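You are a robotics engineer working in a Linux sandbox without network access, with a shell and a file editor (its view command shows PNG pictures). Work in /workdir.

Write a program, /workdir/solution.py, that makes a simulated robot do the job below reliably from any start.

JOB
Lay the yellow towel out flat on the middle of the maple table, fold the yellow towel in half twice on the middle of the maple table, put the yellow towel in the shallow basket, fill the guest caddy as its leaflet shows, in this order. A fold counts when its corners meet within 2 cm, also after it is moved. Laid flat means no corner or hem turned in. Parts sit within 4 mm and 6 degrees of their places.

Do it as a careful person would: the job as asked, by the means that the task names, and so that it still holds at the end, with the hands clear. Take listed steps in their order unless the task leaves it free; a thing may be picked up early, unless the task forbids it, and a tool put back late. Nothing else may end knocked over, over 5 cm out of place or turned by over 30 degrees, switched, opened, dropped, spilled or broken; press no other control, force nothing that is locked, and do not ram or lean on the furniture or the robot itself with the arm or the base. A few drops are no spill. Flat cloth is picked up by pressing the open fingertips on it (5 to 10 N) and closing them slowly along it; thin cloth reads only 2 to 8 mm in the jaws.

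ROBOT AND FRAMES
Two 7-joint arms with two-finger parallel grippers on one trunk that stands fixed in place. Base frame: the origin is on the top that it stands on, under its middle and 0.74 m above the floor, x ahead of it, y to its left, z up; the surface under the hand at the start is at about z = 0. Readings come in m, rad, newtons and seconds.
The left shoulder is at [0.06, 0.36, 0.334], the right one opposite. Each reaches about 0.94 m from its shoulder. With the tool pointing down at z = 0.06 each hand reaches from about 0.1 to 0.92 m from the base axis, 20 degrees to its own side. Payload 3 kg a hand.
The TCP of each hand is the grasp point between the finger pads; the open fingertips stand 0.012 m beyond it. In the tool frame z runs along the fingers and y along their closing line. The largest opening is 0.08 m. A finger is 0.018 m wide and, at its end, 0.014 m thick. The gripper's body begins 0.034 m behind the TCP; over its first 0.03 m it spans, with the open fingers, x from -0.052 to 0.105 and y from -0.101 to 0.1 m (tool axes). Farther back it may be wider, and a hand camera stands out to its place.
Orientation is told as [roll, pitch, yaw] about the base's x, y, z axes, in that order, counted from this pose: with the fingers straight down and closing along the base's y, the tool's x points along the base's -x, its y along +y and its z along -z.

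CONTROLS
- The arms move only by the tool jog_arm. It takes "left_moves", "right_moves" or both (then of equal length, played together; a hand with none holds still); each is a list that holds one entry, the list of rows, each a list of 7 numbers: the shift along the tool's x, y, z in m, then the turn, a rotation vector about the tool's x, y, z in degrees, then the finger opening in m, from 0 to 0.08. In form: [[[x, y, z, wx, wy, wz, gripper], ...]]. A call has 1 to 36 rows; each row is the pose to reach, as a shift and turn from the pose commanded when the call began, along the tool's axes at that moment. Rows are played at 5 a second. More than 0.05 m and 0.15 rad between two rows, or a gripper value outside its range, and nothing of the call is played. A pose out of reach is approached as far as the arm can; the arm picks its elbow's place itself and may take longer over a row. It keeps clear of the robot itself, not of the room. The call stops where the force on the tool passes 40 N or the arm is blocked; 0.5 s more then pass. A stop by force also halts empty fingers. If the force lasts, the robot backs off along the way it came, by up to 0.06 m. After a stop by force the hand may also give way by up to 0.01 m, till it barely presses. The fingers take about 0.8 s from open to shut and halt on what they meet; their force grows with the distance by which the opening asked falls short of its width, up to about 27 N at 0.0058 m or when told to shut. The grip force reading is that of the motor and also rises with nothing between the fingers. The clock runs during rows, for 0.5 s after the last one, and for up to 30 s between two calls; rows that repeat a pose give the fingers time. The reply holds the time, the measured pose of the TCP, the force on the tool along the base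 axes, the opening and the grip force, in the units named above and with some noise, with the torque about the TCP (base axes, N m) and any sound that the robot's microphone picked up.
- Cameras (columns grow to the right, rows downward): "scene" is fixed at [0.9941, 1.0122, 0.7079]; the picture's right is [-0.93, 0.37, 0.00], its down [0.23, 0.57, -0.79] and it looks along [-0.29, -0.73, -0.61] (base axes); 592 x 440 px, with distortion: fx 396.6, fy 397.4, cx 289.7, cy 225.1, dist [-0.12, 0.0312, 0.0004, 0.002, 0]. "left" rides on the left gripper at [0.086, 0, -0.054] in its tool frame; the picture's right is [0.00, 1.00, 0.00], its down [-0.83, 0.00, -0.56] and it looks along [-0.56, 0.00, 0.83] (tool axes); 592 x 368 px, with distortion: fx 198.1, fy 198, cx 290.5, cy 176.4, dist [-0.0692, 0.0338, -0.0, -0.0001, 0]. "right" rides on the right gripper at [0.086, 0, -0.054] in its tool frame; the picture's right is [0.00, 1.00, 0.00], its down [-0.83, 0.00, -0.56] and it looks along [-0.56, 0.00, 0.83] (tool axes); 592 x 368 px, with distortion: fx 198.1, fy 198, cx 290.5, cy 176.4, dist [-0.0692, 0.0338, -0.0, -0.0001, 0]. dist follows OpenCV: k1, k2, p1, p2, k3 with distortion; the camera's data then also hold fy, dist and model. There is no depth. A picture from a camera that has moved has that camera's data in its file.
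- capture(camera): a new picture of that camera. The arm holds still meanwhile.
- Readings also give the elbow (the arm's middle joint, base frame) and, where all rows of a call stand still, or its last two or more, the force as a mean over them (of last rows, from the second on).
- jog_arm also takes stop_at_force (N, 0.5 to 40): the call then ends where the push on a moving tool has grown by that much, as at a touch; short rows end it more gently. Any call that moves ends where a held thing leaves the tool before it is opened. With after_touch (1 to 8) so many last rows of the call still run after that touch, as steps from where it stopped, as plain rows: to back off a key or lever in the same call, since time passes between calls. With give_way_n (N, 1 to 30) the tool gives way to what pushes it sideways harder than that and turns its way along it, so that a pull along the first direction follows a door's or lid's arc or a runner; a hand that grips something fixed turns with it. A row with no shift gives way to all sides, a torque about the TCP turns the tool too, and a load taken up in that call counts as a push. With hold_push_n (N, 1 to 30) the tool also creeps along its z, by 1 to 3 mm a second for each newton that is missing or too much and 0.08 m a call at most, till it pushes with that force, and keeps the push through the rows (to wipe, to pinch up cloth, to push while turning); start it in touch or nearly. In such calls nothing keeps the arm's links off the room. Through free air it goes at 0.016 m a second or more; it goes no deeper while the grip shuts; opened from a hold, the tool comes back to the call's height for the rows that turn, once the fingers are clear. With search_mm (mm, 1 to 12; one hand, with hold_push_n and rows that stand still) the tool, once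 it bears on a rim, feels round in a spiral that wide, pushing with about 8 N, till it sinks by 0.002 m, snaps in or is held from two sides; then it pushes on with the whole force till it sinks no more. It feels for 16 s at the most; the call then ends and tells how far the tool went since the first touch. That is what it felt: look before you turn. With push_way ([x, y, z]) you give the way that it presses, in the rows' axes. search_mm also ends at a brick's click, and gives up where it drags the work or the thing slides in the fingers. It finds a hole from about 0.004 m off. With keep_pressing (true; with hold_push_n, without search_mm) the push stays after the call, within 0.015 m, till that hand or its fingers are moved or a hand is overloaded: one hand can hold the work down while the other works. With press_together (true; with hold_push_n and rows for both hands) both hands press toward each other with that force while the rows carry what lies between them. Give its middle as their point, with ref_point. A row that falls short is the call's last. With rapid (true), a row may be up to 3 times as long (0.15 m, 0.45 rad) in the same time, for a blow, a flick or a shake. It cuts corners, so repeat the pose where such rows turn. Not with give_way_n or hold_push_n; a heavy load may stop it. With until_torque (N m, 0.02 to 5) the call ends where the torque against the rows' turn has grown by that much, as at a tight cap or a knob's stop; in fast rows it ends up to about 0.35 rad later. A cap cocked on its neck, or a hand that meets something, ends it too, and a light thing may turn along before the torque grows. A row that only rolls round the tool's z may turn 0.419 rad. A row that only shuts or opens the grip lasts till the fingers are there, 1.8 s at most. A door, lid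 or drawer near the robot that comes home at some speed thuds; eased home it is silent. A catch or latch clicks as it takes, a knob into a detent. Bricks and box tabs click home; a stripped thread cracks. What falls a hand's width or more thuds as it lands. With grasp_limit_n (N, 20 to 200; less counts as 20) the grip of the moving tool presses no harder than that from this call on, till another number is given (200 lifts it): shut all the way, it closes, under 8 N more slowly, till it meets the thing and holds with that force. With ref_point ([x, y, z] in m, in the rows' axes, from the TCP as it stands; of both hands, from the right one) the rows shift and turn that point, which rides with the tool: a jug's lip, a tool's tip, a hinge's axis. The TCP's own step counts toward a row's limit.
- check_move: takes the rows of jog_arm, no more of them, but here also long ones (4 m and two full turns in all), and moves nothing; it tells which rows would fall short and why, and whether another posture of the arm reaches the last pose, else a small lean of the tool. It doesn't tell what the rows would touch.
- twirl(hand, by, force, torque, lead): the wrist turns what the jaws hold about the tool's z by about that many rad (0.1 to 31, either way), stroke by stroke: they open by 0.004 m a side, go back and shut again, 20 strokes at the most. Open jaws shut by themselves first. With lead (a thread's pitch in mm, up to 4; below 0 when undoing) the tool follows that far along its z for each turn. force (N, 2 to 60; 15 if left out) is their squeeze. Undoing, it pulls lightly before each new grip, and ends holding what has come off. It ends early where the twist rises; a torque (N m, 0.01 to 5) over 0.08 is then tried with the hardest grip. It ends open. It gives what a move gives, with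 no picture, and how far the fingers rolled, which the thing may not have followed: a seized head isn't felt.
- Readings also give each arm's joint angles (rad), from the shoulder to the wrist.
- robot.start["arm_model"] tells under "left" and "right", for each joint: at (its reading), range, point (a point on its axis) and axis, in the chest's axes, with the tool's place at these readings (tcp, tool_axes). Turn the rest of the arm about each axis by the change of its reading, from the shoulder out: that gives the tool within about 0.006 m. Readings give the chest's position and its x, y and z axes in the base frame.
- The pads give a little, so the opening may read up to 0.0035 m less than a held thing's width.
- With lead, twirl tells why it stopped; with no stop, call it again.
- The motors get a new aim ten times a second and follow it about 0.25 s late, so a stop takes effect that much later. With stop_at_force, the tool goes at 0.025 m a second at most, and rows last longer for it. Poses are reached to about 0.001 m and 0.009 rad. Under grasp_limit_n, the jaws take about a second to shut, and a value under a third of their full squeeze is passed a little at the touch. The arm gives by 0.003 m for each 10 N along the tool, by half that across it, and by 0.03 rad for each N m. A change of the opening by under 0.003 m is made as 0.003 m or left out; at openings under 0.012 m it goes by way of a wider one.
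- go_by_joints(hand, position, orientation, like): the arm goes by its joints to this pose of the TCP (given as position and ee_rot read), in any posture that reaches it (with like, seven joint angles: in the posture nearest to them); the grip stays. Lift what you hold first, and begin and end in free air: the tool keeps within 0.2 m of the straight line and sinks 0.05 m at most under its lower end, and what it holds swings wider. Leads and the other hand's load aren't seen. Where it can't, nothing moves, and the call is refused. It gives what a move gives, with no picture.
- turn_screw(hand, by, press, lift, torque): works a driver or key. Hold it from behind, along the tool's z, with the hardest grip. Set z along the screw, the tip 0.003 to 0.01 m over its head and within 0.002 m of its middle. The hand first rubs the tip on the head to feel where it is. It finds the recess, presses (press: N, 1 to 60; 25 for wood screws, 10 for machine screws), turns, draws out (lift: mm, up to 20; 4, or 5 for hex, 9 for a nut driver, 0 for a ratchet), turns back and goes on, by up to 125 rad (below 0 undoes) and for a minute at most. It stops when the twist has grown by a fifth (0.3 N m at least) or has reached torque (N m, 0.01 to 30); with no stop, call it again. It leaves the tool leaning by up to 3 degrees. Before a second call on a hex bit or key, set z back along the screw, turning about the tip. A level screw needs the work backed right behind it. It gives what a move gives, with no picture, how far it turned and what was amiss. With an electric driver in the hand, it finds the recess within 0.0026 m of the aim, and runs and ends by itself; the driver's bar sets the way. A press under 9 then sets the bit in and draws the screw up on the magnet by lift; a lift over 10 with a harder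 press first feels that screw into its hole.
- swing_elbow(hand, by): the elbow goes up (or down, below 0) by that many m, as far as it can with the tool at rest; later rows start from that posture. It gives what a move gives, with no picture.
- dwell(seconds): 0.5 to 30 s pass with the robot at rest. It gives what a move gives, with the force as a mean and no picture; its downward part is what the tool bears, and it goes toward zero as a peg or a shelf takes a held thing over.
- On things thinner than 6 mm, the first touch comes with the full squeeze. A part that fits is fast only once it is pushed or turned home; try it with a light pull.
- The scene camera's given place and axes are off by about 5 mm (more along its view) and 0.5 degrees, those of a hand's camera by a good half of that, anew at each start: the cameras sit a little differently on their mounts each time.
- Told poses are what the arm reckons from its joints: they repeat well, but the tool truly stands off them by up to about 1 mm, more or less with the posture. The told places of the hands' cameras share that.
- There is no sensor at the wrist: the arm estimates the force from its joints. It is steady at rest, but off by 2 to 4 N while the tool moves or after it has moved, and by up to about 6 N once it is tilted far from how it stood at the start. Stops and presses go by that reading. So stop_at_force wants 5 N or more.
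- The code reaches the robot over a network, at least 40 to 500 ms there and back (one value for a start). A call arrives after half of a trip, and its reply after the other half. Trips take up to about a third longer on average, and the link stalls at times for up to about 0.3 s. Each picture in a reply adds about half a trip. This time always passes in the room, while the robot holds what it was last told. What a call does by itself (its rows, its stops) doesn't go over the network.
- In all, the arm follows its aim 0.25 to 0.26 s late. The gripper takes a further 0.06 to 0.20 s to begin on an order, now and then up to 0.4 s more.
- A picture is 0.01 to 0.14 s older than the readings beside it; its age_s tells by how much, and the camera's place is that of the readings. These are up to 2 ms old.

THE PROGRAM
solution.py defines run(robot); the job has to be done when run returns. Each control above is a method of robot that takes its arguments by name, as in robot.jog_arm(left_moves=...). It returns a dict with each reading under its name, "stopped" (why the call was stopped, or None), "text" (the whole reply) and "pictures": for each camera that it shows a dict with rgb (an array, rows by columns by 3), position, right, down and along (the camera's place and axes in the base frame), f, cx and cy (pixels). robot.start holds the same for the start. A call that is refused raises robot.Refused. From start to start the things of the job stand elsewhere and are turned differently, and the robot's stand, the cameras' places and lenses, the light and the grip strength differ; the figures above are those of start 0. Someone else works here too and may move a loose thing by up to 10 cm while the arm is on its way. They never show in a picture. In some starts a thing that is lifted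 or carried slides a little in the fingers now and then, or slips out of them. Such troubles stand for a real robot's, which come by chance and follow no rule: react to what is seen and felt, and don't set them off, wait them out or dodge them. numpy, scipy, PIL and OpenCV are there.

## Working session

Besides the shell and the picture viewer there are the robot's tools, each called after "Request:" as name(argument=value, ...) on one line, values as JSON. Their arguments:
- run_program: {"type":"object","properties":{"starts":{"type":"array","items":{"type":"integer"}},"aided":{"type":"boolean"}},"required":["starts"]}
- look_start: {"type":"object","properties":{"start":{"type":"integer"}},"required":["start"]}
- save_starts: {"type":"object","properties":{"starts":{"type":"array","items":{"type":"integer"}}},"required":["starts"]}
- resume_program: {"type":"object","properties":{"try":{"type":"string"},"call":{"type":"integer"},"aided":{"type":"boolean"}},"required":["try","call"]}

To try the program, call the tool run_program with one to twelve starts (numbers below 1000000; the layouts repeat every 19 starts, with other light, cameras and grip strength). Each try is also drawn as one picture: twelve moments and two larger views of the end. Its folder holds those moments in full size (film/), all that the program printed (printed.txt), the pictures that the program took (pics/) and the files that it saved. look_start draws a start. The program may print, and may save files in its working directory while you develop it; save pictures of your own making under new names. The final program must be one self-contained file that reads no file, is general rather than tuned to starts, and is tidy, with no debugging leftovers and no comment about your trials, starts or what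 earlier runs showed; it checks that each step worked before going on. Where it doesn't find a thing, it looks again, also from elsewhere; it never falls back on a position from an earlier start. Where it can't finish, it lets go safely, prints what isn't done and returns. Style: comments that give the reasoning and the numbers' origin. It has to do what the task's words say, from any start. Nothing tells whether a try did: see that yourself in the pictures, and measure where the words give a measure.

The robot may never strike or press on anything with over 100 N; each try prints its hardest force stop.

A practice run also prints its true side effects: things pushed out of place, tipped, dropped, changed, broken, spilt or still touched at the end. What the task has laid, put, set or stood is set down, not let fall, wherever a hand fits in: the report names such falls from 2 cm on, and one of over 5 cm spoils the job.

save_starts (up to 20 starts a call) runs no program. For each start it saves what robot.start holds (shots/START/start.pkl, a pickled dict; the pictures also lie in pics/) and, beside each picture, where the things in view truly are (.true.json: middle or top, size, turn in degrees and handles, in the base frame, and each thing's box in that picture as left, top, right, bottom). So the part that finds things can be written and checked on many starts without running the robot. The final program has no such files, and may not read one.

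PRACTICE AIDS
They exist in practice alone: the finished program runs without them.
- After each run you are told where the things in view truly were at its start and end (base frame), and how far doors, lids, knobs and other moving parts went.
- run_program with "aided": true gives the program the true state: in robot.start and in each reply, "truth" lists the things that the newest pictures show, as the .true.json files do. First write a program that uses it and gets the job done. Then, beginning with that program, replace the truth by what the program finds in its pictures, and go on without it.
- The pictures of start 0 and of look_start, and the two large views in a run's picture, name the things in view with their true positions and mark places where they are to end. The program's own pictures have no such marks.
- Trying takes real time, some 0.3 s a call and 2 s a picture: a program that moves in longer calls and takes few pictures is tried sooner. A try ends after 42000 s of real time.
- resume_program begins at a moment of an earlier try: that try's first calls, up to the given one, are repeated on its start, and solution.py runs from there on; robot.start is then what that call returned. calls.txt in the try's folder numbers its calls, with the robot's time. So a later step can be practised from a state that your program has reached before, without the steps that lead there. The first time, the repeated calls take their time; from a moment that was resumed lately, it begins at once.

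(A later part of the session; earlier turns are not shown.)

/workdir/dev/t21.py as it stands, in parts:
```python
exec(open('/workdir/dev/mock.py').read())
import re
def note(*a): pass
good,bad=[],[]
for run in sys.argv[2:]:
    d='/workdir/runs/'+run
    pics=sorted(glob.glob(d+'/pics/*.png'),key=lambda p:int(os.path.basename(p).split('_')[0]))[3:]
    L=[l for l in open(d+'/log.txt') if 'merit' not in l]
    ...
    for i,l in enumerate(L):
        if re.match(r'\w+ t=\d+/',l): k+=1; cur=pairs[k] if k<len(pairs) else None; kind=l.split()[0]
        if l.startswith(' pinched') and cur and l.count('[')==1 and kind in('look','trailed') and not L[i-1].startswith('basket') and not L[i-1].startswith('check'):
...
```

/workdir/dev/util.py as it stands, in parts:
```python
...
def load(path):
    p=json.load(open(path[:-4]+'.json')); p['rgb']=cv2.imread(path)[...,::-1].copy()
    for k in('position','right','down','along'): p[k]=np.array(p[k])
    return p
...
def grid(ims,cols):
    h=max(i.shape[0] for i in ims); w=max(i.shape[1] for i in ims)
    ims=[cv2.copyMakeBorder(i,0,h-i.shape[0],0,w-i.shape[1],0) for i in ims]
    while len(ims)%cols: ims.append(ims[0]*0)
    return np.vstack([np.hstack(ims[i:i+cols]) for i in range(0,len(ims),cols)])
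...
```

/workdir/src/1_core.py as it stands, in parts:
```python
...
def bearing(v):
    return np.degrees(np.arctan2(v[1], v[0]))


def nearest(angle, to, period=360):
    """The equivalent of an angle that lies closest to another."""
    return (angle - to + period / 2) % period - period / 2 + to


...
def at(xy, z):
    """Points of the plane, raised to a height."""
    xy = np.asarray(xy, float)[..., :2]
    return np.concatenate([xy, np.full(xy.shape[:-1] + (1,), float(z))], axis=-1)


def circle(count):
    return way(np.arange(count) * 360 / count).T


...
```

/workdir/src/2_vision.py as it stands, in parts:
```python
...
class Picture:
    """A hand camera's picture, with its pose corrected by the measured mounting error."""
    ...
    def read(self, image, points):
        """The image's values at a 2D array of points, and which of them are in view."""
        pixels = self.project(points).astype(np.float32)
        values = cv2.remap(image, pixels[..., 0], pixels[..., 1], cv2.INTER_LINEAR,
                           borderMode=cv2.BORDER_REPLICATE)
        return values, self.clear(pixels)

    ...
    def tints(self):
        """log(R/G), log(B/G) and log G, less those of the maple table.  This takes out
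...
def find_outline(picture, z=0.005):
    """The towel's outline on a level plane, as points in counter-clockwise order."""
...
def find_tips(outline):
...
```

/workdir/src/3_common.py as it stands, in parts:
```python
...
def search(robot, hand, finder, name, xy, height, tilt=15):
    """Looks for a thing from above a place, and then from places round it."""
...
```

View /workdir/v/a.png

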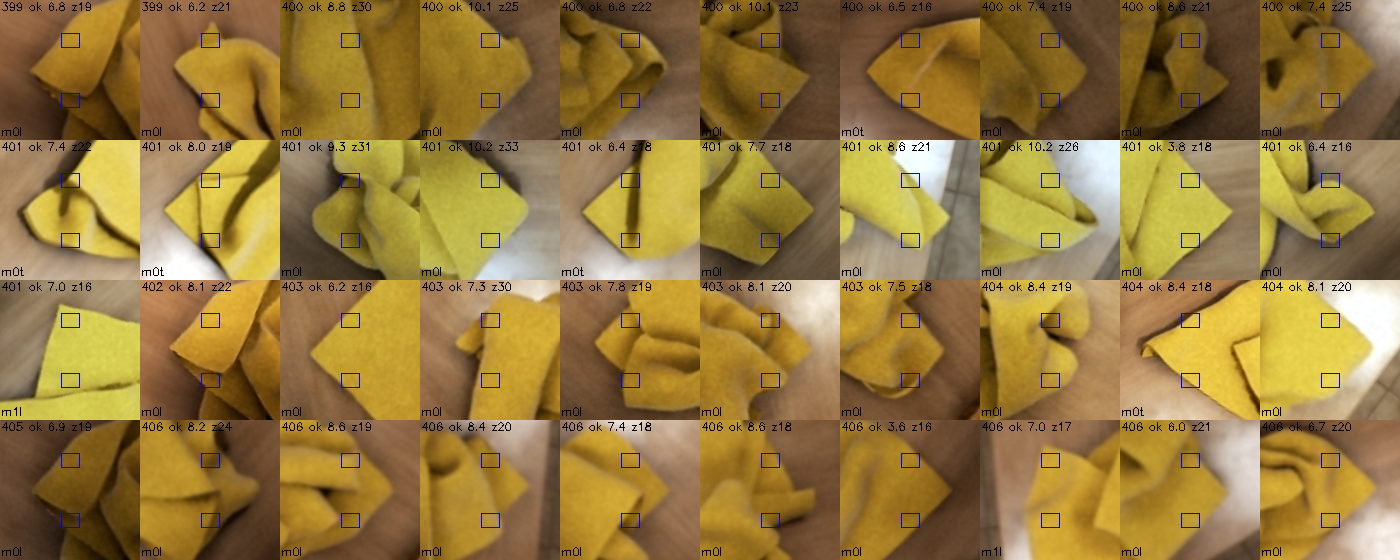

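```bash
cd /workdir; cat > dev/t22.py <<'E'
import glob,re,collections,sys
S=collections.defaultdict(collections.Counter)
for f in glob.glob('/workdir/runs/0%s_*/log.txt'%sys.argv[1]):
    L=[l for l in open(f) if 'merit' not in l]+['']
    for i,l in enumerate(L):
        if l.startswith(' pinched'):
            nxt=L[i+1]; P=[eval(p) for p in l.split()[2:]]
            res='EMPTY' if 'empty' in nxt else 'SLIP' if 'left the tool' in nxt else 'NOHANG' if 'not hang' in nxt else 'ok'
            kind='fold' if L[i-1].startswith('check') else 'stow' if nxt.startswith('pinch ') else 'hem' if len(P)==2 else 'tip '+l.split()[1]
            for p in P:
                S[kind,'low' if p[2]<17.9 else 'high'][res if len(P)==1 or res!='EMPTY' else ('EMPTY' if p[3]<2 else 'ok')]+=1
for k in sorted(S): print(k,dict(S[k]))
E
python3 dev/t22.py 58; python3 dev/t22.py '4[0-9]'; grep -h -A1 "^check [12]" runs/058*/log.txt | grep -A0 "pinched" | awk '{print $3,$4}' | sed 's/\[[^,]*,[^,]*,/[/g' | tr '\n' ' '
```

```text
('fold', 'high') {'ok': 48}
('fold', 'low') {'ok': 36}
('hem', 'high') {'ok': 24}
('hem', 'low') {'ok': 80, 'EMPTY': 2}
('tip m0', 'high') {'ok': 123, 'EMPTY': 4, 'SLIP': 1, 'NOHANG': 1}
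('tip m0', 'low') {'ok': 45, 'EMPTY': 11, 'SLIP': 14}
('tip m1', 'high') {'ok': 6, 'EMPTY': 4}
('tip m1', 'low') {'ok': 4}
('tip m2', 'high') {'ok': 1, 'EMPTY': 2}
('tip m2', 'low') {'ok': 1}
('tip m3', 'high') {'ok': 2}
('fold', 'high') {'ok': 2}
('hem', 'low') {'ok': 4}
('tip [516.9,31.2,15.3,4.6]', 'high') {'ok': 1}
('tip [518.2,32.1,16.4,6.6]', 'high') {'EMPTY': 1}
('tip [519.9,291.5,15.7,7.3]', 'low') {'EMPTY': 1}
('tip [529.1,368.2,17.4,6.5]', 'low') {'ok': 1}
('tip [533.5,99.6,15.6,4.6]', 'low') {'ok': 1}
('tip [675.9,373.3,17.2,7.5]', 'low') {'ok': 1}
('tip [691.3,306.4,18.3,7.3]', 'low') {'ok': 1}
('tip [693.0,306.1,18.5,6.7]', 'low') {'EMPTY': 1}
('tip m0', 'high') {'ok': 1}
[17.0,6.5,-179.7] [17.4,6.5,0.0]   [21.0,6.8,-180.6] [20.8,8.1,-0.2]   [17.0,7.3,-180.1] [17.3,6.8,-0.1]   [21.6,8.6,-180.9] [21.3,8.6,-0.9]   [17.1,5.9,-180.1] [16.9,5.9,-0.1]   [21.1,8.8,-179.2] [20.3,8.1,0.9]   [17.0,6.5,-179.3] [17.1,6.8,0.2]   [21.4,8.8,-181.7] [20.4,7.9,-1.8]   [17.0,6.7,-180.8] [17.2,6.7,-0.6]   [16.9,5.4,-180.2] [17.3,5.8,-0.1]   [21.0,7.4,-180.6] [20.6,8.0,-0.6]   [17.1,6.7,-179.7] [17.2,6.1,0.5]   [22.8,8.0,-181.5] [21.9,8.0,-1.7]   [16.7,6.4,-182.0] [16.7,7.0,-2.1]   [20.4,9.5,-180.3] [20.0,8.6,0.1]   [16.5,4.4,-180.2] [16.8,6.2,-0.1]   [20.6,9.1,-181.6] [20.5,8.6,-1.7]   [17.2,4.2,-185.7] [17.7,4.2,-5.5]   [21.8,9.2,-180.4] [21.3,8.7,-0.1]   [17.3,7.6,-179.5] [16.9,6.0,0.7]   [21.8,9.0,-179.5] [20.4,7.8,0.3]   [16.9,6.5,-179.7] [16.5,6.7,0.3]   [20.7,6.2,-180.1] [20.5,8.9,0.2]   [16.8,7.2,-179.8] [16.7,6.7,0.2]   [20.9,8.4,-180.5] [20.3,7.7,-0.8]   [17.3,6.3,-179.6] [17.2,5.7,0.7]   [21.4,10.0,-180.6] [20.8,8.8,-0.3]   [17.3,7.3,-180.5] [16.9,6.3,-0.6]   [21.7,9.2,-179.5] [20.5,10.5,0.9]   [17.4,6.3,-179.9] [16.9,4.6,0.0]   [21.6,8.8,-180.5] [20.5,8.0,-0.6]   [17.5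,6.7,-0.5] [17.4,4.4,179.8]   [21.0,9.2,-0.0] [21.4,11.1,180.2]   [16.9,6.2,-179.7] [17.0,6.6,0.2]   [21.2,8.6,-180.3] [20.7,8.6,-0.6] 
```

```bash
cd /workdir; python3 - <<'E'
s=open('dev/t21.py').read()
s=s.replace("            U,V=","""            O=find_outline(P); tips=find_tips(O); tip=min(tips,key=lambda t:np.linalg.norm(t.xy-c))
            R.append((z,tip.flaw,res!='ok',abs(nearest(yaw+90-bearing(sum(tip.sides)),0,180))))
            U,V=""").replace("good,bad=[],[]","good,bad,R=[],[],[]")
s+="""
R=np.array(R)
for lo,hi in((0,.3),(.3,.6),(.6,1),(1,1.5),(1.5,9)):
    for name,m in(('low',R[:,0]<17.9),('high',R[:,0]>=17.9)):
        k=m&(R[:,1]>lo)&(R[:,1]<=hi); print(lo,hi,name,'across',(k&(R[:,3]>70)).sum(),R[k&(R[:,3]>70),2].sum(),'other',(k&(R[:,3]<=70)).sum(),R[k&(R[:,3]<=70),2].sum())
"""
open('dev/t23.py','w').write(s)
E
python3 dev/t23.py good $(cd runs; ls -d 058_*)
```

```text
182 37
0 0.3 low across 32 13.0 other 1 0.0
0 0.3 high across 23 2.0 other 7 4.0
0.3 0.6 low across 23 9.0 other 4 0.0
0.3 0.6 high across 59 3.0 other 5 2.0
0.6 1 low across 2 0.0 other 0 0.0
0.6 1 high across 26 1.0 other 4 0.0
1 1.5 low across 2 0.0 other 5 0.0
1 1.5 high across 6 0.0 other 3 0.0
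1.5 9 low across 1 0.0 other 5 3.0
1.5 9 high across 6 0.0 other 5 0.0
```

```bash
cd /workdir; python3 - <<'E'
s=open('dev/t21.py').read()
s=s.replace("            U,V=","""            O=find_outline(P); tips=find_tips(O); tip=min(tips,key=lambda t:np.linalg.norm(t.xy-c))
            rr=[]
            for side in(0,1):
                a,b=np.meshgrid(np.arange(.008,.076,.002),np.arange(.008,.034,.002))
                pts=tip.xy+a[...,None]*tip.sides[side]+b[...,None]*tip.sides[1-side]
                li=P.read(P.tints(),at(pts,.006))[0][...,2]
                rr.append(np.abs(li-ndimage.gaussian_filter(li,3,mode='nearest')).max())
            R.append((z,min(rr),res!='ok',abs(nearest(yaw+90-bearing(sum(tip.sides)),0,180))))
            U,V=""").replace("good,bad=[],[]","good,bad,R=[],[],[]")
s+="""
R=np.array(R)
for lo,hi in((0,.03),(.03,.05),(.05,.07),(.07,.1),(.1,.15),(.15,9)):
    for name,m in(('low',R[:,0]<17.9),('high',R[:,0]>=17.9)):
        k=m&(R[:,1]>lo)&(R[:,1]<=hi); print(lo,hi,name,'across',(k&(R[:,3]>70)).sum(),R[k&(R[:,3]>70),2].sum(),'other',(k&(R[:,3]<=70)).sum(),R[k&(R[:,3]<=70),2].sum())
"""
open('dev/t23.py','w').write(s)
E
python3 dev/t23.py good $(cd runs; ls -d 058_*)
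```

```text
182 37
0 0.03 low across 5 2.0 other 3 0.0
0 0.03 high across 9 0.0 other 3 1.0
0.03 0.05 low across 17 9.0 other 2 0.0
0.03 0.05 high across 15 0.0 other 3 1.0
0.05 0.07 low across 10 5.0 other 1 0.0
0.05 0.07 high across 12 2.0 other 1 0.0
0.07 0.1 low across 12 6.0 other 2 0.0
0.07 0.1 high across 16 2.0 other 3 2.0
0.1 0.15 low across 5 0.0 other 2 1.0
0.1 0.15 high across 16 1.0 other 6 2.0
0.15 9 low across 11 0.0 other 5 2.0
0.15 9 high across 52 1.0 other 8 0.0
```

```bash
cd /workdir; cat > dev/t24.py <<'E'
import glob,re,sys,numpy as np
np.set_printoptions(linewidth=200,suppress=True)
# corners from bottom to top, relative to the mean of the inner two: (out from crease 2, along out from crease 1)
for f in sorted(glob.glob('/workdir/runs/%s_*/log.txt'%sys.argv[1])):
    L=[l for l in open(f) if 'merit' not in l]; print('--',f.split('/')[3]); last=None
    for i,l in enumerate(L):
        if l.startswith('check') and '[[' in L[i-1]:
            C=np.array(eval(re.search(r'\[\[.*\]\]',L[i-1]).group()),float); w=l.split(); lay=int(w[1]); mid=np.array(eval(w[4]))*1000; ang=float(w[5])
            if last is not None and lay==last[0] and np.abs(C-last[1]).max()<3: continue
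            last=lay,C
            u=np.array([np.cos(np.radians(ang)),np.sin(np.radians(ang))]); v=np.array([-u[1],u[0]])
            if lay==4:
                C=C[np.argsort(C[:,2])]; m=C[:,:2].mean(0)-mid; u*=np.sign(m@u); v*=np.sign(m@v); D=C[:,:2]-C[1:3,:2].mean(0)
                d=np.linalg.norm(C[:,None,:2]-C[:,:2],axis=-1)
                print('   B' if mid[0]<540 else '  4 ','out',(D@v).round().astype(int),'along',(D@u).round().astype(int),'z',C[:,2].astype(int),'gap %.0f'%d.max(),w[2],w[3])
            elif lay==2: print('  2 ',L[i-1].split('GAP2')[-1].strip()[:30],w[2],w[3])
E
python3 dev/t24.py 058
```

```text
-- 058_start399
  2  [-1,1] [2,2] [-1.723,0.305] 7.137
  4  out [  22  -29   29 -114] along [ 17 -51  51 -82] z [3 3 3 4] gap 195 [8.3,-14.3] 26.13
  2  [1,2] [7,3] [-1.082,0.049] 5.677
  4  out [-14  -2   2  -4] along [ 5  1 -1  9] z [ 3  7 12 20] gap 18 [1.1,3.1] 8.346
   B out [-13  -1   1  -4] along [13 -2  2 15] z [11 16 22 25] gap 19 [-1.8,4.4] 11.37
-- 058_start400
  2  [1,2] [0,2] [0.6,-2.6] 4.98
  4  out [-113    0    0  -10] along [-3  0  0  5] z [ 3  3  9 19] gap 113 [-1.77,-1.533] 15.11
   B out [-22  -9   9 -66] along [   1    6   -6 -234] z [11 14 19 74] gap 247 [12.7,50.5] 46.98
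  2  [0,-5] [1,-3] [-2.1,-1.2] 5.812
  4  out [-17  -1   1   2] along [ 4 -1  1  6] z [ 3  3 11 16] gap 19 [2.0,2.5] 8.889
   B out [-12  -1   1  -1] along [11 -4  4 17] z [11 14 19 25] gap 20 [0.9,5.9] 4.981
-- 058_start401
  2  [0,0] [7,18] [9.7,-3.8] 20.49
  2  [-2,-2] [3,1] [2.0,-0.3] 4.619
  4  out [ 47  42 -42  17] along [  7 -12  12  31] z [3 3 3 5] gap 89 [1.6,5.9] 23.34
  2  [-18,-11] [3,-9] [1.4,-3.1] 10.82
  4  out [ 50  38 -38  44] along [16 -7  7 11] z [ 3  3  3 18] gap 88 [-8.7,-3.1] 8.965
   B out [ 58  34 -34  53] along [ 119  112 -112  116] z [11 11 17 24] gap 249 [21.7,49.7] 54.02
-- 058_start402
  2  [-2,4] [1,3] [2.5,2.1] 5.807
  4  out [-20  -1   1   1] along [5 0 0 2] z [ 3  3  8 17] gap 22 [-1.1,2.1] 5.909
   B out [-14  -1   1   0] along [ 2 -1  1  3] z [11 13 18 28] gap 15 [1.0,2.9] 10.4
-- 058_start403
  2  [2,-4] [3,-2] [-2.2,0.7] 5.122
  4  out [-15  -3   3   1] along [6 0 0 7] z [ 3  7 12 16] gap 20 [1.8,2.6] 7.494
   B out [ 0 -7  7  3] along [-17   7  -7   8] z [13 15 20 27] gap 25 [-0.4,4.1] 8.934
-- 058_start404
  2  [2,-2] [1,-2] [2.3,-3.2] 8.678
  4  out [ 8 -9  9 11] along [-3  3 -3  2] z [ 3  3  9 13] gap 20 [2.2,2.1] 7.211
   B out [-10  -1   1   0] along [12  2 -2 13] z [12 13 18 23] gap 17 [0.6,3.9] 7.497
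-- 058_start405
  2  [0,4] [2,2] [-0.186,-0.732] 5.026
  4  out [-13   0   0  -8] along [ 5 -1  1 10] z [ 3  6 12 21] gap 14 [-0.4,4.2] 8.323
   B out [ -9   0   0 -10] along [17 -5  5 21] z [12 15 22 24] gap 28 [-2.8,3.2] 10.92
-- 058_start406
  2  [0,4] [3,4] [0.777,-1.521] 5.599
  4  out [109  -2   2 109] along [-144   -1    1 -135] z [ 0  3 10 12] gap 181 [7.8,57.3] 68.97
  2  [3,-1] [10,3] [-0.859,-1.559] 7.776
  4  out [-10  -4   4   2] along [-1  1 -1  7] z [ 3  8 13 18] gap 14 [3.3,1.9] 8.376
   B out [-10  -3   3  -2] along [-6  1 -1 14] z [11 16 21 25] gap 21 [0.3,4.6] 8.551
-- 058_start408
  2  [2,2] [-2,-1] [-0.533,-0.379] 7.039
  4  out [ 10 -10  10   9] along [-2  2 -2 -1] z [ 3  3  9 15] gap 20 [-2.2,2.1] 7.069
   B out [  9 -11  11   9] along [ -1 -12  12  14] z [11 11 13 21] gap 33 [-20.4,4.0] 19.63
  2  [1,2] [-1,3] [-0.116,-0.433] 5.954
  4  out [  9 -10  10   8] along [-3  2 -2  1] z [ 3  3  9 15] gap 19 [0.937,1.976] 8.202
   B out [ 5 -7  7  5] along [-8  6 -6  2] z [11 11 17 22] gap 18 [-1.7,4.9] 10.32
-- 058_start412
  2  [-1,0] [3,1] [-0.571,1.297] 7.807
  4  out [-19   0   0   0] along [ 4 -1  1  6] z [ 3  3  9 19] gap 19 [-0.902,1.66] 7.957
  4  out [ 5 -8  8  8] along [-6  7 -7  5] z [12 13 17 27] gap 21 [-1.9,3.9] 7.763
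-- 058_start414
  2  [2,1] [-2,2] [0.15,-0.389] 7.83
  4  out [-12  -2   2   1] along [ 2 -1  1  6] z [ 3  7 12 21] gap 14 [2.1,4.0] 9.557
   B out [-9 -1  1 -3] along [-2 -5  5  8] z [11 14 21 28] gap 14 [-5.0,0.2] 6.167
-- 058_start415
  2  [1,1] [3,2] [-0.132,-0.544] 5.351
  4  out [-18   0   0   1] along [5 0 0 2] z [ 3  3  9 16] gap 19 [-0.628,1.483] 6.987
   B out [-12  -3   3   3] along [-2  3 -3 -2] z [11 16 19 25] gap 16 [0.3,3.0] 6.49
```

```bash
cd /workdir; cat > dev/t25.py <<'E'
import glob,re,sys,numpy as np
np.set_printoptions(linewidth=200,suppress=True)
# true offset and twist of the pinch line in fold 1 against what came out
for f in sorted(glob.glob('/workdir/runs/%s_*/log.txt'%sys.argv[1])):
    L=[l for l in open(f) if 'merit' not in l]+['']*3
    for i,l in enumerate(L):
        if l.startswith('check 1') and '[[' in L[i-1] and 'pinched' in L[i+1] and 'GAP2' in L[i+3]:
            C=np.array(eval(re.search(r'\[\[.*\]\]',L[i-1]).group()),float)[:,:2]; P=np.array([eval(p)[:2] for p in L[i+1].split()[-2:]])
            C=C[np.argsort(C[:,1])]; lo,hi=C[:2][np.argsort(C[:2,0])],C[2:][np.argsort(C[2:,0])]; M=(lo+hi)/2; d=M[1]-M[0]; n=np.array([-d[1],d[0]])/np.linalg.norm(d)
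            off=(P-M[0])@n
            D=np.array(eval(re.search(r'\[\[.*\]\]',L[i+3]).group()),float); D=D[np.argsort(D[:,1])]
            g=[(lambda p:p[np.argmax(p[:,2])]-p[np.argmin(p[:,2])])(p)[:2].astype(int).tolist() for p in(D[:2],D[2:])]
            print(f.split('/')[3],'line off y (left,right)',off.round(1),'len',np.linalg.norm(hi-lo,axis=1).round(),'L-R x',int(P[0,0]-P[1,0]),'top-bottom at low y, high y',g)
E
python3 dev/t25.py '0[45]*' | cut -c1-140
```

```text
058_start399 line off y (left,right) [-5.1 -2.9] len [396. 417.] L-R x 244 top-bottom at low y, high y [[2, 2], [-1, 1]]
058_start399 line off y (left,right) [-5.4 -0.6] len [398. 418.] L-R x 243 top-bottom at low y, high y [[7, 3], [1, 2]]
058_start400 line off y (left,right) [-3.8 -3.2] len [400. 417.] L-R x 238 top-bottom at low y, high y [[0, 2], [1, 2]]
058_start400 line off y (left,right) [-5.1 -3.8] len [389. 415.] L-R x 237 top-bottom at low y, high y [[0, -5], [1, -3]]
058_start401 line off y (left,right) [-7.4 -0.9] len [392. 416.] L-R x 229 top-bottom at low y, high y [[7, 18], [0, 0]]
058_start401 line off y (left,right) [-4.8 -8. ] len [379. 415.] L-R x 230 top-bottom at low y, high y [[-2, -2], [3, 1]]
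058_start401 line off y (left,right) [-5.7 -4.1] len [396. 417.] L-R x 230 top-bottom at low y, high y [[-18, -11], [3, -9]]
058_start402 line off y (left,right) [-6.7  1.1] len [387. 414.] L-R x 235 top-bottom at low y, high y [[1, 3], [-2, 4]]
058_start403 line off y (left,right) [-5.1 -3.5] len [391. 417.] L-R x 241 top-bottom at low y, high y [[2, -4], [3, -2]]
058_start404 line off y (left,right) [-3.4  0. ] len [389. 416.] L-R x 227 top-bottom at low y, high y [[2, -2], [1, -2]]
058_start405 line off y (left,right) [-4.5 -4.6] len [398. 417.] L-R x 239 top-bottom at low y, high y [[2, 2], [0, 4]]
058_start406 line off y (left,right) [-3.9 -2.1] len [395. 416.] L-R x 240 top-bottom at low y, high y [[3, 4], [0, 4]]
058_start406 line off y (left,right) [-4.9 -2.7] len [397. 417.] L-R x 241 top-bottom at low y, high y [[10, 3], [3, -1]]
058_start408 line off y (left,right) [-5.1 -3.2] len [398. 415.] L-R x 240 top-bottom at low y, high y [[2, 2], [-2, -1]]
058_start408 line off y (left,right) [-4.1 -3.4] len [399. 416.] L-R x 239 top-bottom at low y, high y [[1, 2], [-1, 3]]
058_start412 line off y (left,right) [-5.7 -2.1] len [398. 416.] L-R x 244 top-bottom at low y, high y [[3, 1], [-1, 0]]
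058_start414 line off y (left,right) [6.2 4.6] len [399. 416.] L-R x -236 top-bottom at low y, high y [[2, 1], [-2, 2]]
058_start415 line off y (left,right) [-0.5 -3.3] len [401. 416.] L-R x 240 top-bottom at low y, high y [[3, 2], [1, 1]]
```

```bash
cd /workdir; cat > dev/t26.py <<'E'
exec(open('/workdir/dev/mock.py').read())
import re
def note(*a): pass
# the picture before each check line, rectified, with true corners
tiles=[]
for spec in sys.argv[2:]:
    d='/workdir/runs/'+spec
    pics=sorted(glob.glob(d+'/pics/*.png'),key=lambda p:int(os.path.basename(p).split('_')[0]))[3:]
    L=[l for l in open(d+'/log.txt') if 'merit' not in l]
    pairs=[pics[i-1] for i,p in enumerate(pics) if 'scene' in p]
    k=-1; last=None
    for i,l in enumerate(L):
        if re.match(r'\w+ t=\d+/',l): k+=1
        if l.startswith('check') and l.split()[1] in sys.argv[1]:
            w=l.split(); c=np.array(eval(w[4])); C=np.array(eval(re.search(r'\[\[.*\]\]',L[i-1]).group()))/1000
            if last is not None and np.abs(C-last).max()<.004: continue
            last=C
            P=Picture(load(pairs[k-1]),np.zeros(6)); H=.15 if w[1]!='1' else .225; res=H/140
            U,V=np.meshgrid(np.arange(-H,H,res),np.arange(-H,H,res))
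            im=P.read(P.rgb[...,::-1].copy(),at(c+np.stack([V,U],-1),.005*int(w[1])))[0].copy()
            im=cv2.convertScaleAbs(im,alpha=170/np.median(im[100:180,100:180,1]))
            for n,q in enumerate(C[np.argsort(C[:,2])]): cv2.circle(im,tuple(((q[:2]-c)[::-1]/res+140).astype(int).tolist()),2,[(255,0,0),(0,160,0),(0,0,255),(0,0,0)][n],-1)
            cv2.putText(im,'%s %s %s'%(spec[-3:],w[2],w[3]),(1,12),0,.42,(0,0,255),1); tiles.append(im)
cv2.imwrite('/workdir/v/a.png',grid(tiles,5))
E
python3 dev/t26.py 24 058_start399 058_start400 058_start401 058_start406
```

```text
(no output)
```

View /workdir/v/a.png

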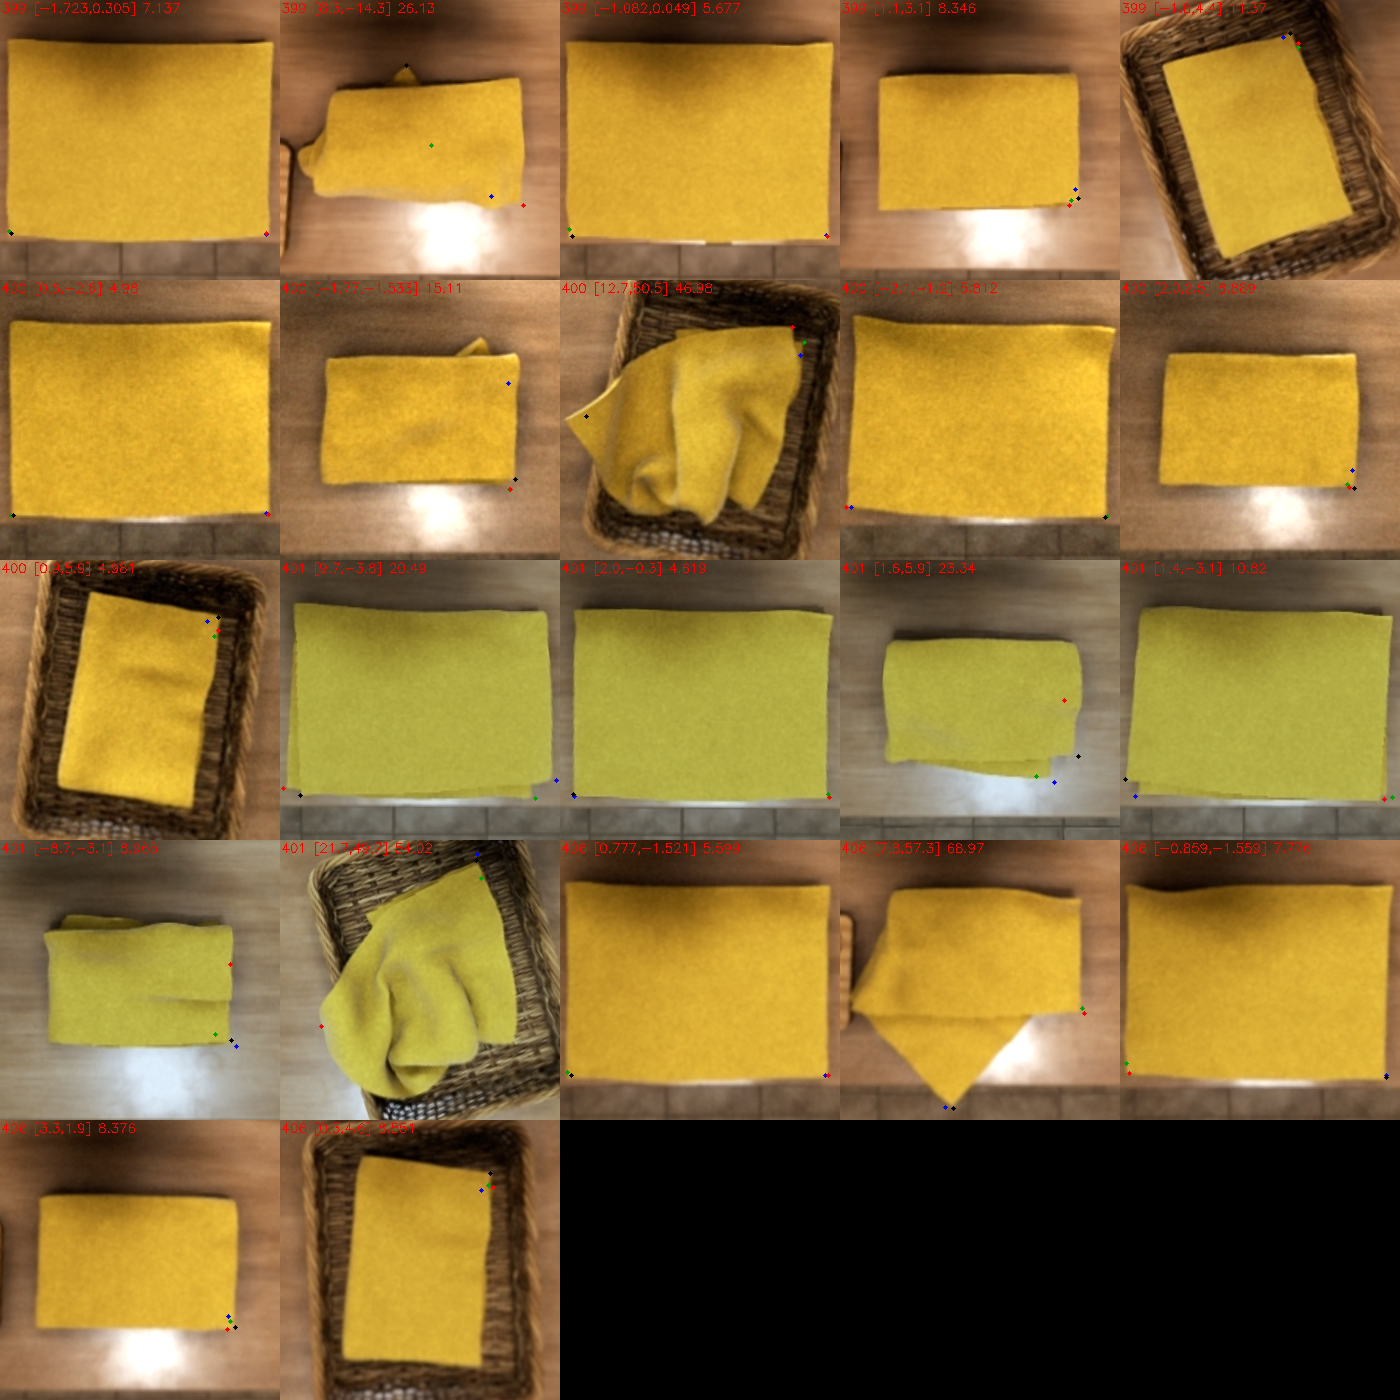

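```bash
cd /workdir; cat > dev/t24.py <<'E'
import glob,re,sys,numpy as np
from scipy import optimize
np.set_printoptions(linewidth=200,suppress=True)
# corners from bottom to top, relative to the mean of the inner two: (out from crease 2, along out from crease 1)
T,B=[],[]; quiet=len(sys.argv)>2
I=lambda a:' '.join('%3d'%round(x) for x in a)
for f in sorted(glob.glob('/workdir/runs/%s_*/log.txt'%sys.argv[1])):
    L=[l for l in open(f) if 'merit' not in l]; name=f.split('/')[3][9:]; last=None
    for i,l in enumerate(L):
        if l.startswith('check') and '[[' in L[i-1]:
            C=np.array(eval(re.search(r'\[\[.*\]\]',L[i-1]).group()),float); w=l.split(); lay=int(w[1]); mid=np.array(eval(w[4]))*1000; ang=float(w[5])
            if last is not None and lay==last[0] and np.abs(C-last[1]).max()<3: continue
            last=lay,C; chk='%s f%.0f'%(np.round(eval(w[2])).astype(int),float(w[3]))
            u=np.array([np.cos(np.radians(ang)),np.sin(np.radians(ang))]); v=np.array([-u[1],u[0]])
            if lay==4:
                o=np.argsort(C[:,2]); t,h=o[3],o[2]
                if (t-h)%2==0: h=o[1]
                C=C[[(h+2)%4,(t+2)%4,h,t]]; m=C[:,:2].mean(0)-mid; u*=np.sign(m@u); v*=np.sign(m@v); D=C[:,:2]-C[1:3,:2].mean(0)
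                d=np.linalg.norm(C[:,None,:2]-C[:,:2],axis=-1); b=C[:,2].min()>8
                if d.max()<35: (B if b else T).append(np.c_[D@v,D@u])
                if not quiet: print(name,'    B' if b else '  4  ','out',I(D@v),' along',I(D@u),' gap %.0f'%d.max(),chk)
            elif lay==2 and not quiet: print(name,'2',L[i-1].split('GAP2')[-1].strip()[:30],chk)
T,B=np.array(T),np.array(B)
for n,X in(('table',T),('basket',B)): print(n,len(X),'mean out',I(X.mean(0)[:,0]),'along',I(X.mean(0)[:,1]),'sd out',I(X.std(0)[:,0]),'along',I(X.std(0)[:,1]))
def gaps(X,p):
    a,s,b,d=p; k=136/208
    Y=X+np.array([[s,-a-k*s],[0,0],[0,0],[-s,-a+k*s]])+np.array([[b,d],[b,d],[0,0],[0,0]])
    return np.linalg.norm(Y[:,:,None]-Y[:,None],axis=-1).max(axis=(1,2))
for mask in([1,0,0,0],[1,1,0,0],[1,0,1,0],[1,1,1,1]):
    r=optimize.minimize(lambda p:np.mean(gaps(B,p*mask)**4)+np.mean(gaps(T,p*mask)**4),np.ones(4)*3,method='Powell').x*mask
    print('a,s,b,d',I(r),'T',I(gaps(T,r)),'B',I(gaps(B,r)))
E
python3 dev/t24.py 058 q
```

```text
table 12 mean out -16  -1   1   0 along   4   0   0   5 sd out   3   1   1   3 along   2   1   1   3
basket 12 mean out -12  -1   1  -1 along   6  -2   2  12 sd out   3   1   1   3 along  11   3   3   6
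a,s,b,d   4   0   0   0 T  17  19  21  19  20  13  14  20  19  19  14  19 B  17  17  15  22  14  24  21  36  16  19  14  16
a,s,b,d   4   2   0   0 T  15  16  19  17  17  14  13  18  17  17  13  16 B  16  18  14  23  13  27  23  36  13  16  14  14
a,s,b,d   5   0   7   0 T  12  15  19  12  18  16   9  20  18  18  10  17 B  16  17  13  20  10  27  20  33  14  15  12  14
a,s,b,d   6   5   4  10 T  14  11  15  13  14  16  14  16  14  14   8  13 B  14  12  10  17  15  23  17  27  14  17  11  17
```

```bash
cd /workdir; cat >> dev/t24.py <<'E'
for r in([6,5,2,4],[6,5,4,6],[7,4,4,6],[8,4,4,6],[7,4,4,4]): print(r,'T',I(gaps(T,r)),'B',I(gaps(B,r)))
E
python3 dev/t24.py 058 | grep -E " B |^\["
```

```text
399     B out -13  -1   1  -4  along  13  -2   2  15  gap 19 [-2  4] f11
400     B out -22  -9   9 -66  along   1   6  -6 -234  gap 247 [13 50] f47
400     B out -12  -1   1  -1  along  11  -4   4  17  gap 20 [1 6] f5
401     B out  58  34 -34  53  along 119 112 -112 116  gap 249 [22 50] f54
402     B out -14  -1   1   0  along   2  -1   1   3  gap 15 [1 3] f10
403     B out -11  -4   4  -1  along  19  -5   5  20  gap 25 [0 4] f9
404     B out -10  -1   1   0  along  12   2  -2  13  gap 17 [1 4] f7
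405     B out  -9   0   0 -10  along  17  -5   5  21  gap 28 [-3  3] f11
406     B out -10  -3   3  -2  along  -6   1  -1  14  gap 21 [0 5] f9
408     B out -21  -1   1  -1  along -18  -7   7   8  gap 33 [-20   4] f20
408     B out -13  -1   1  -1  along  12  -1   1   9  gap 18 [-2  5] f10
412     B out -14  -1   1   2  along  14   1  -1  11  gap 21 [-2  4] f8
414     B out  -9  -1   1  -3  along  -2  -5   5   8  gap 14 [-5  0] f6
415     B out -12  -3   3   3  along  -2   3  -3  -2  gap 16 [0 3] f6
a,s,b,d   4   0   0   0 T  17  19  21  19  20  13  14  20  19  19  14  19 B  17  17  15  22  14  24  21  36  16  19  14  16
a,s,b,d   4   2   0   0 T  15  16  19  17  17  14  13  18  17  17  13  16 B  16  18  14  23  13  27  23  36  13  16  14  14
a,s,b,d   5   0   7   0 T  12  15  19  12  18  16   9  20  18  18  10  17 B  16  17  13  20  10  27  20  33  14  15  12  14
a,s,b,d   6   5   4  10 T  14  11  15  13  14  16  14  16  14  14   8  13 B  14  12  10  17  15  23  17  27  14  17  11  17
[6, 5, 2, 4] T  14  11  15  12  14  15  11  16  14  14   9  13 B  14  15  10  19  14  26  23  34   9  13  14  15
[6, 5, 4, 6] T  14  11  15  10  14  17  11  16  14  14   8  13 B  15  14  10  17  14  26  21  31   9  13  13  15
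[7, 4, 4, 6] T  12  12  16  11  15  16  12  17  15  15   9  14 B  13  12  11  15  12  24  19  32  10  13  11  16
[8, 4, 4, 6] T  12  13  16  11  15  16  13  17  15  15  10  14 B  12  12  11  15  11  23  19  33   9  12  12  17
[7, 4, 4, 4] T  12  12  16  11  15  16  12  17  15  15   9  14 B  14  14  11  17  12  25  21  33   8  12  13  16
```

```bash
cd /workdir; python3 dev/t26.py 1 058_start401 058_start402 058_start404 058_start412 058_start400 058_start403 058_start405; grep -h -B1 "^check 1" runs/058_start40[124]/log.txt | grep -o "\[\[.*" | cut -c1-100
```

```text
[[712,91,3],[710,507,3],[440,491,3],[446,99,4]] 0.97 
[[435,113,3],[441,492,9],[708,504,3],[704,89,3]] 0.97 
[[447,100,6],[442,496,5],[708,510,4],[716,93,3]] 0.98 
[[708,18,3],[717,432,3],[449,420,9],[444,33,3]] 0.96 
[[446,515,14],[401,129,3],[668,91,3],[713,505,3]] 0.97 
```

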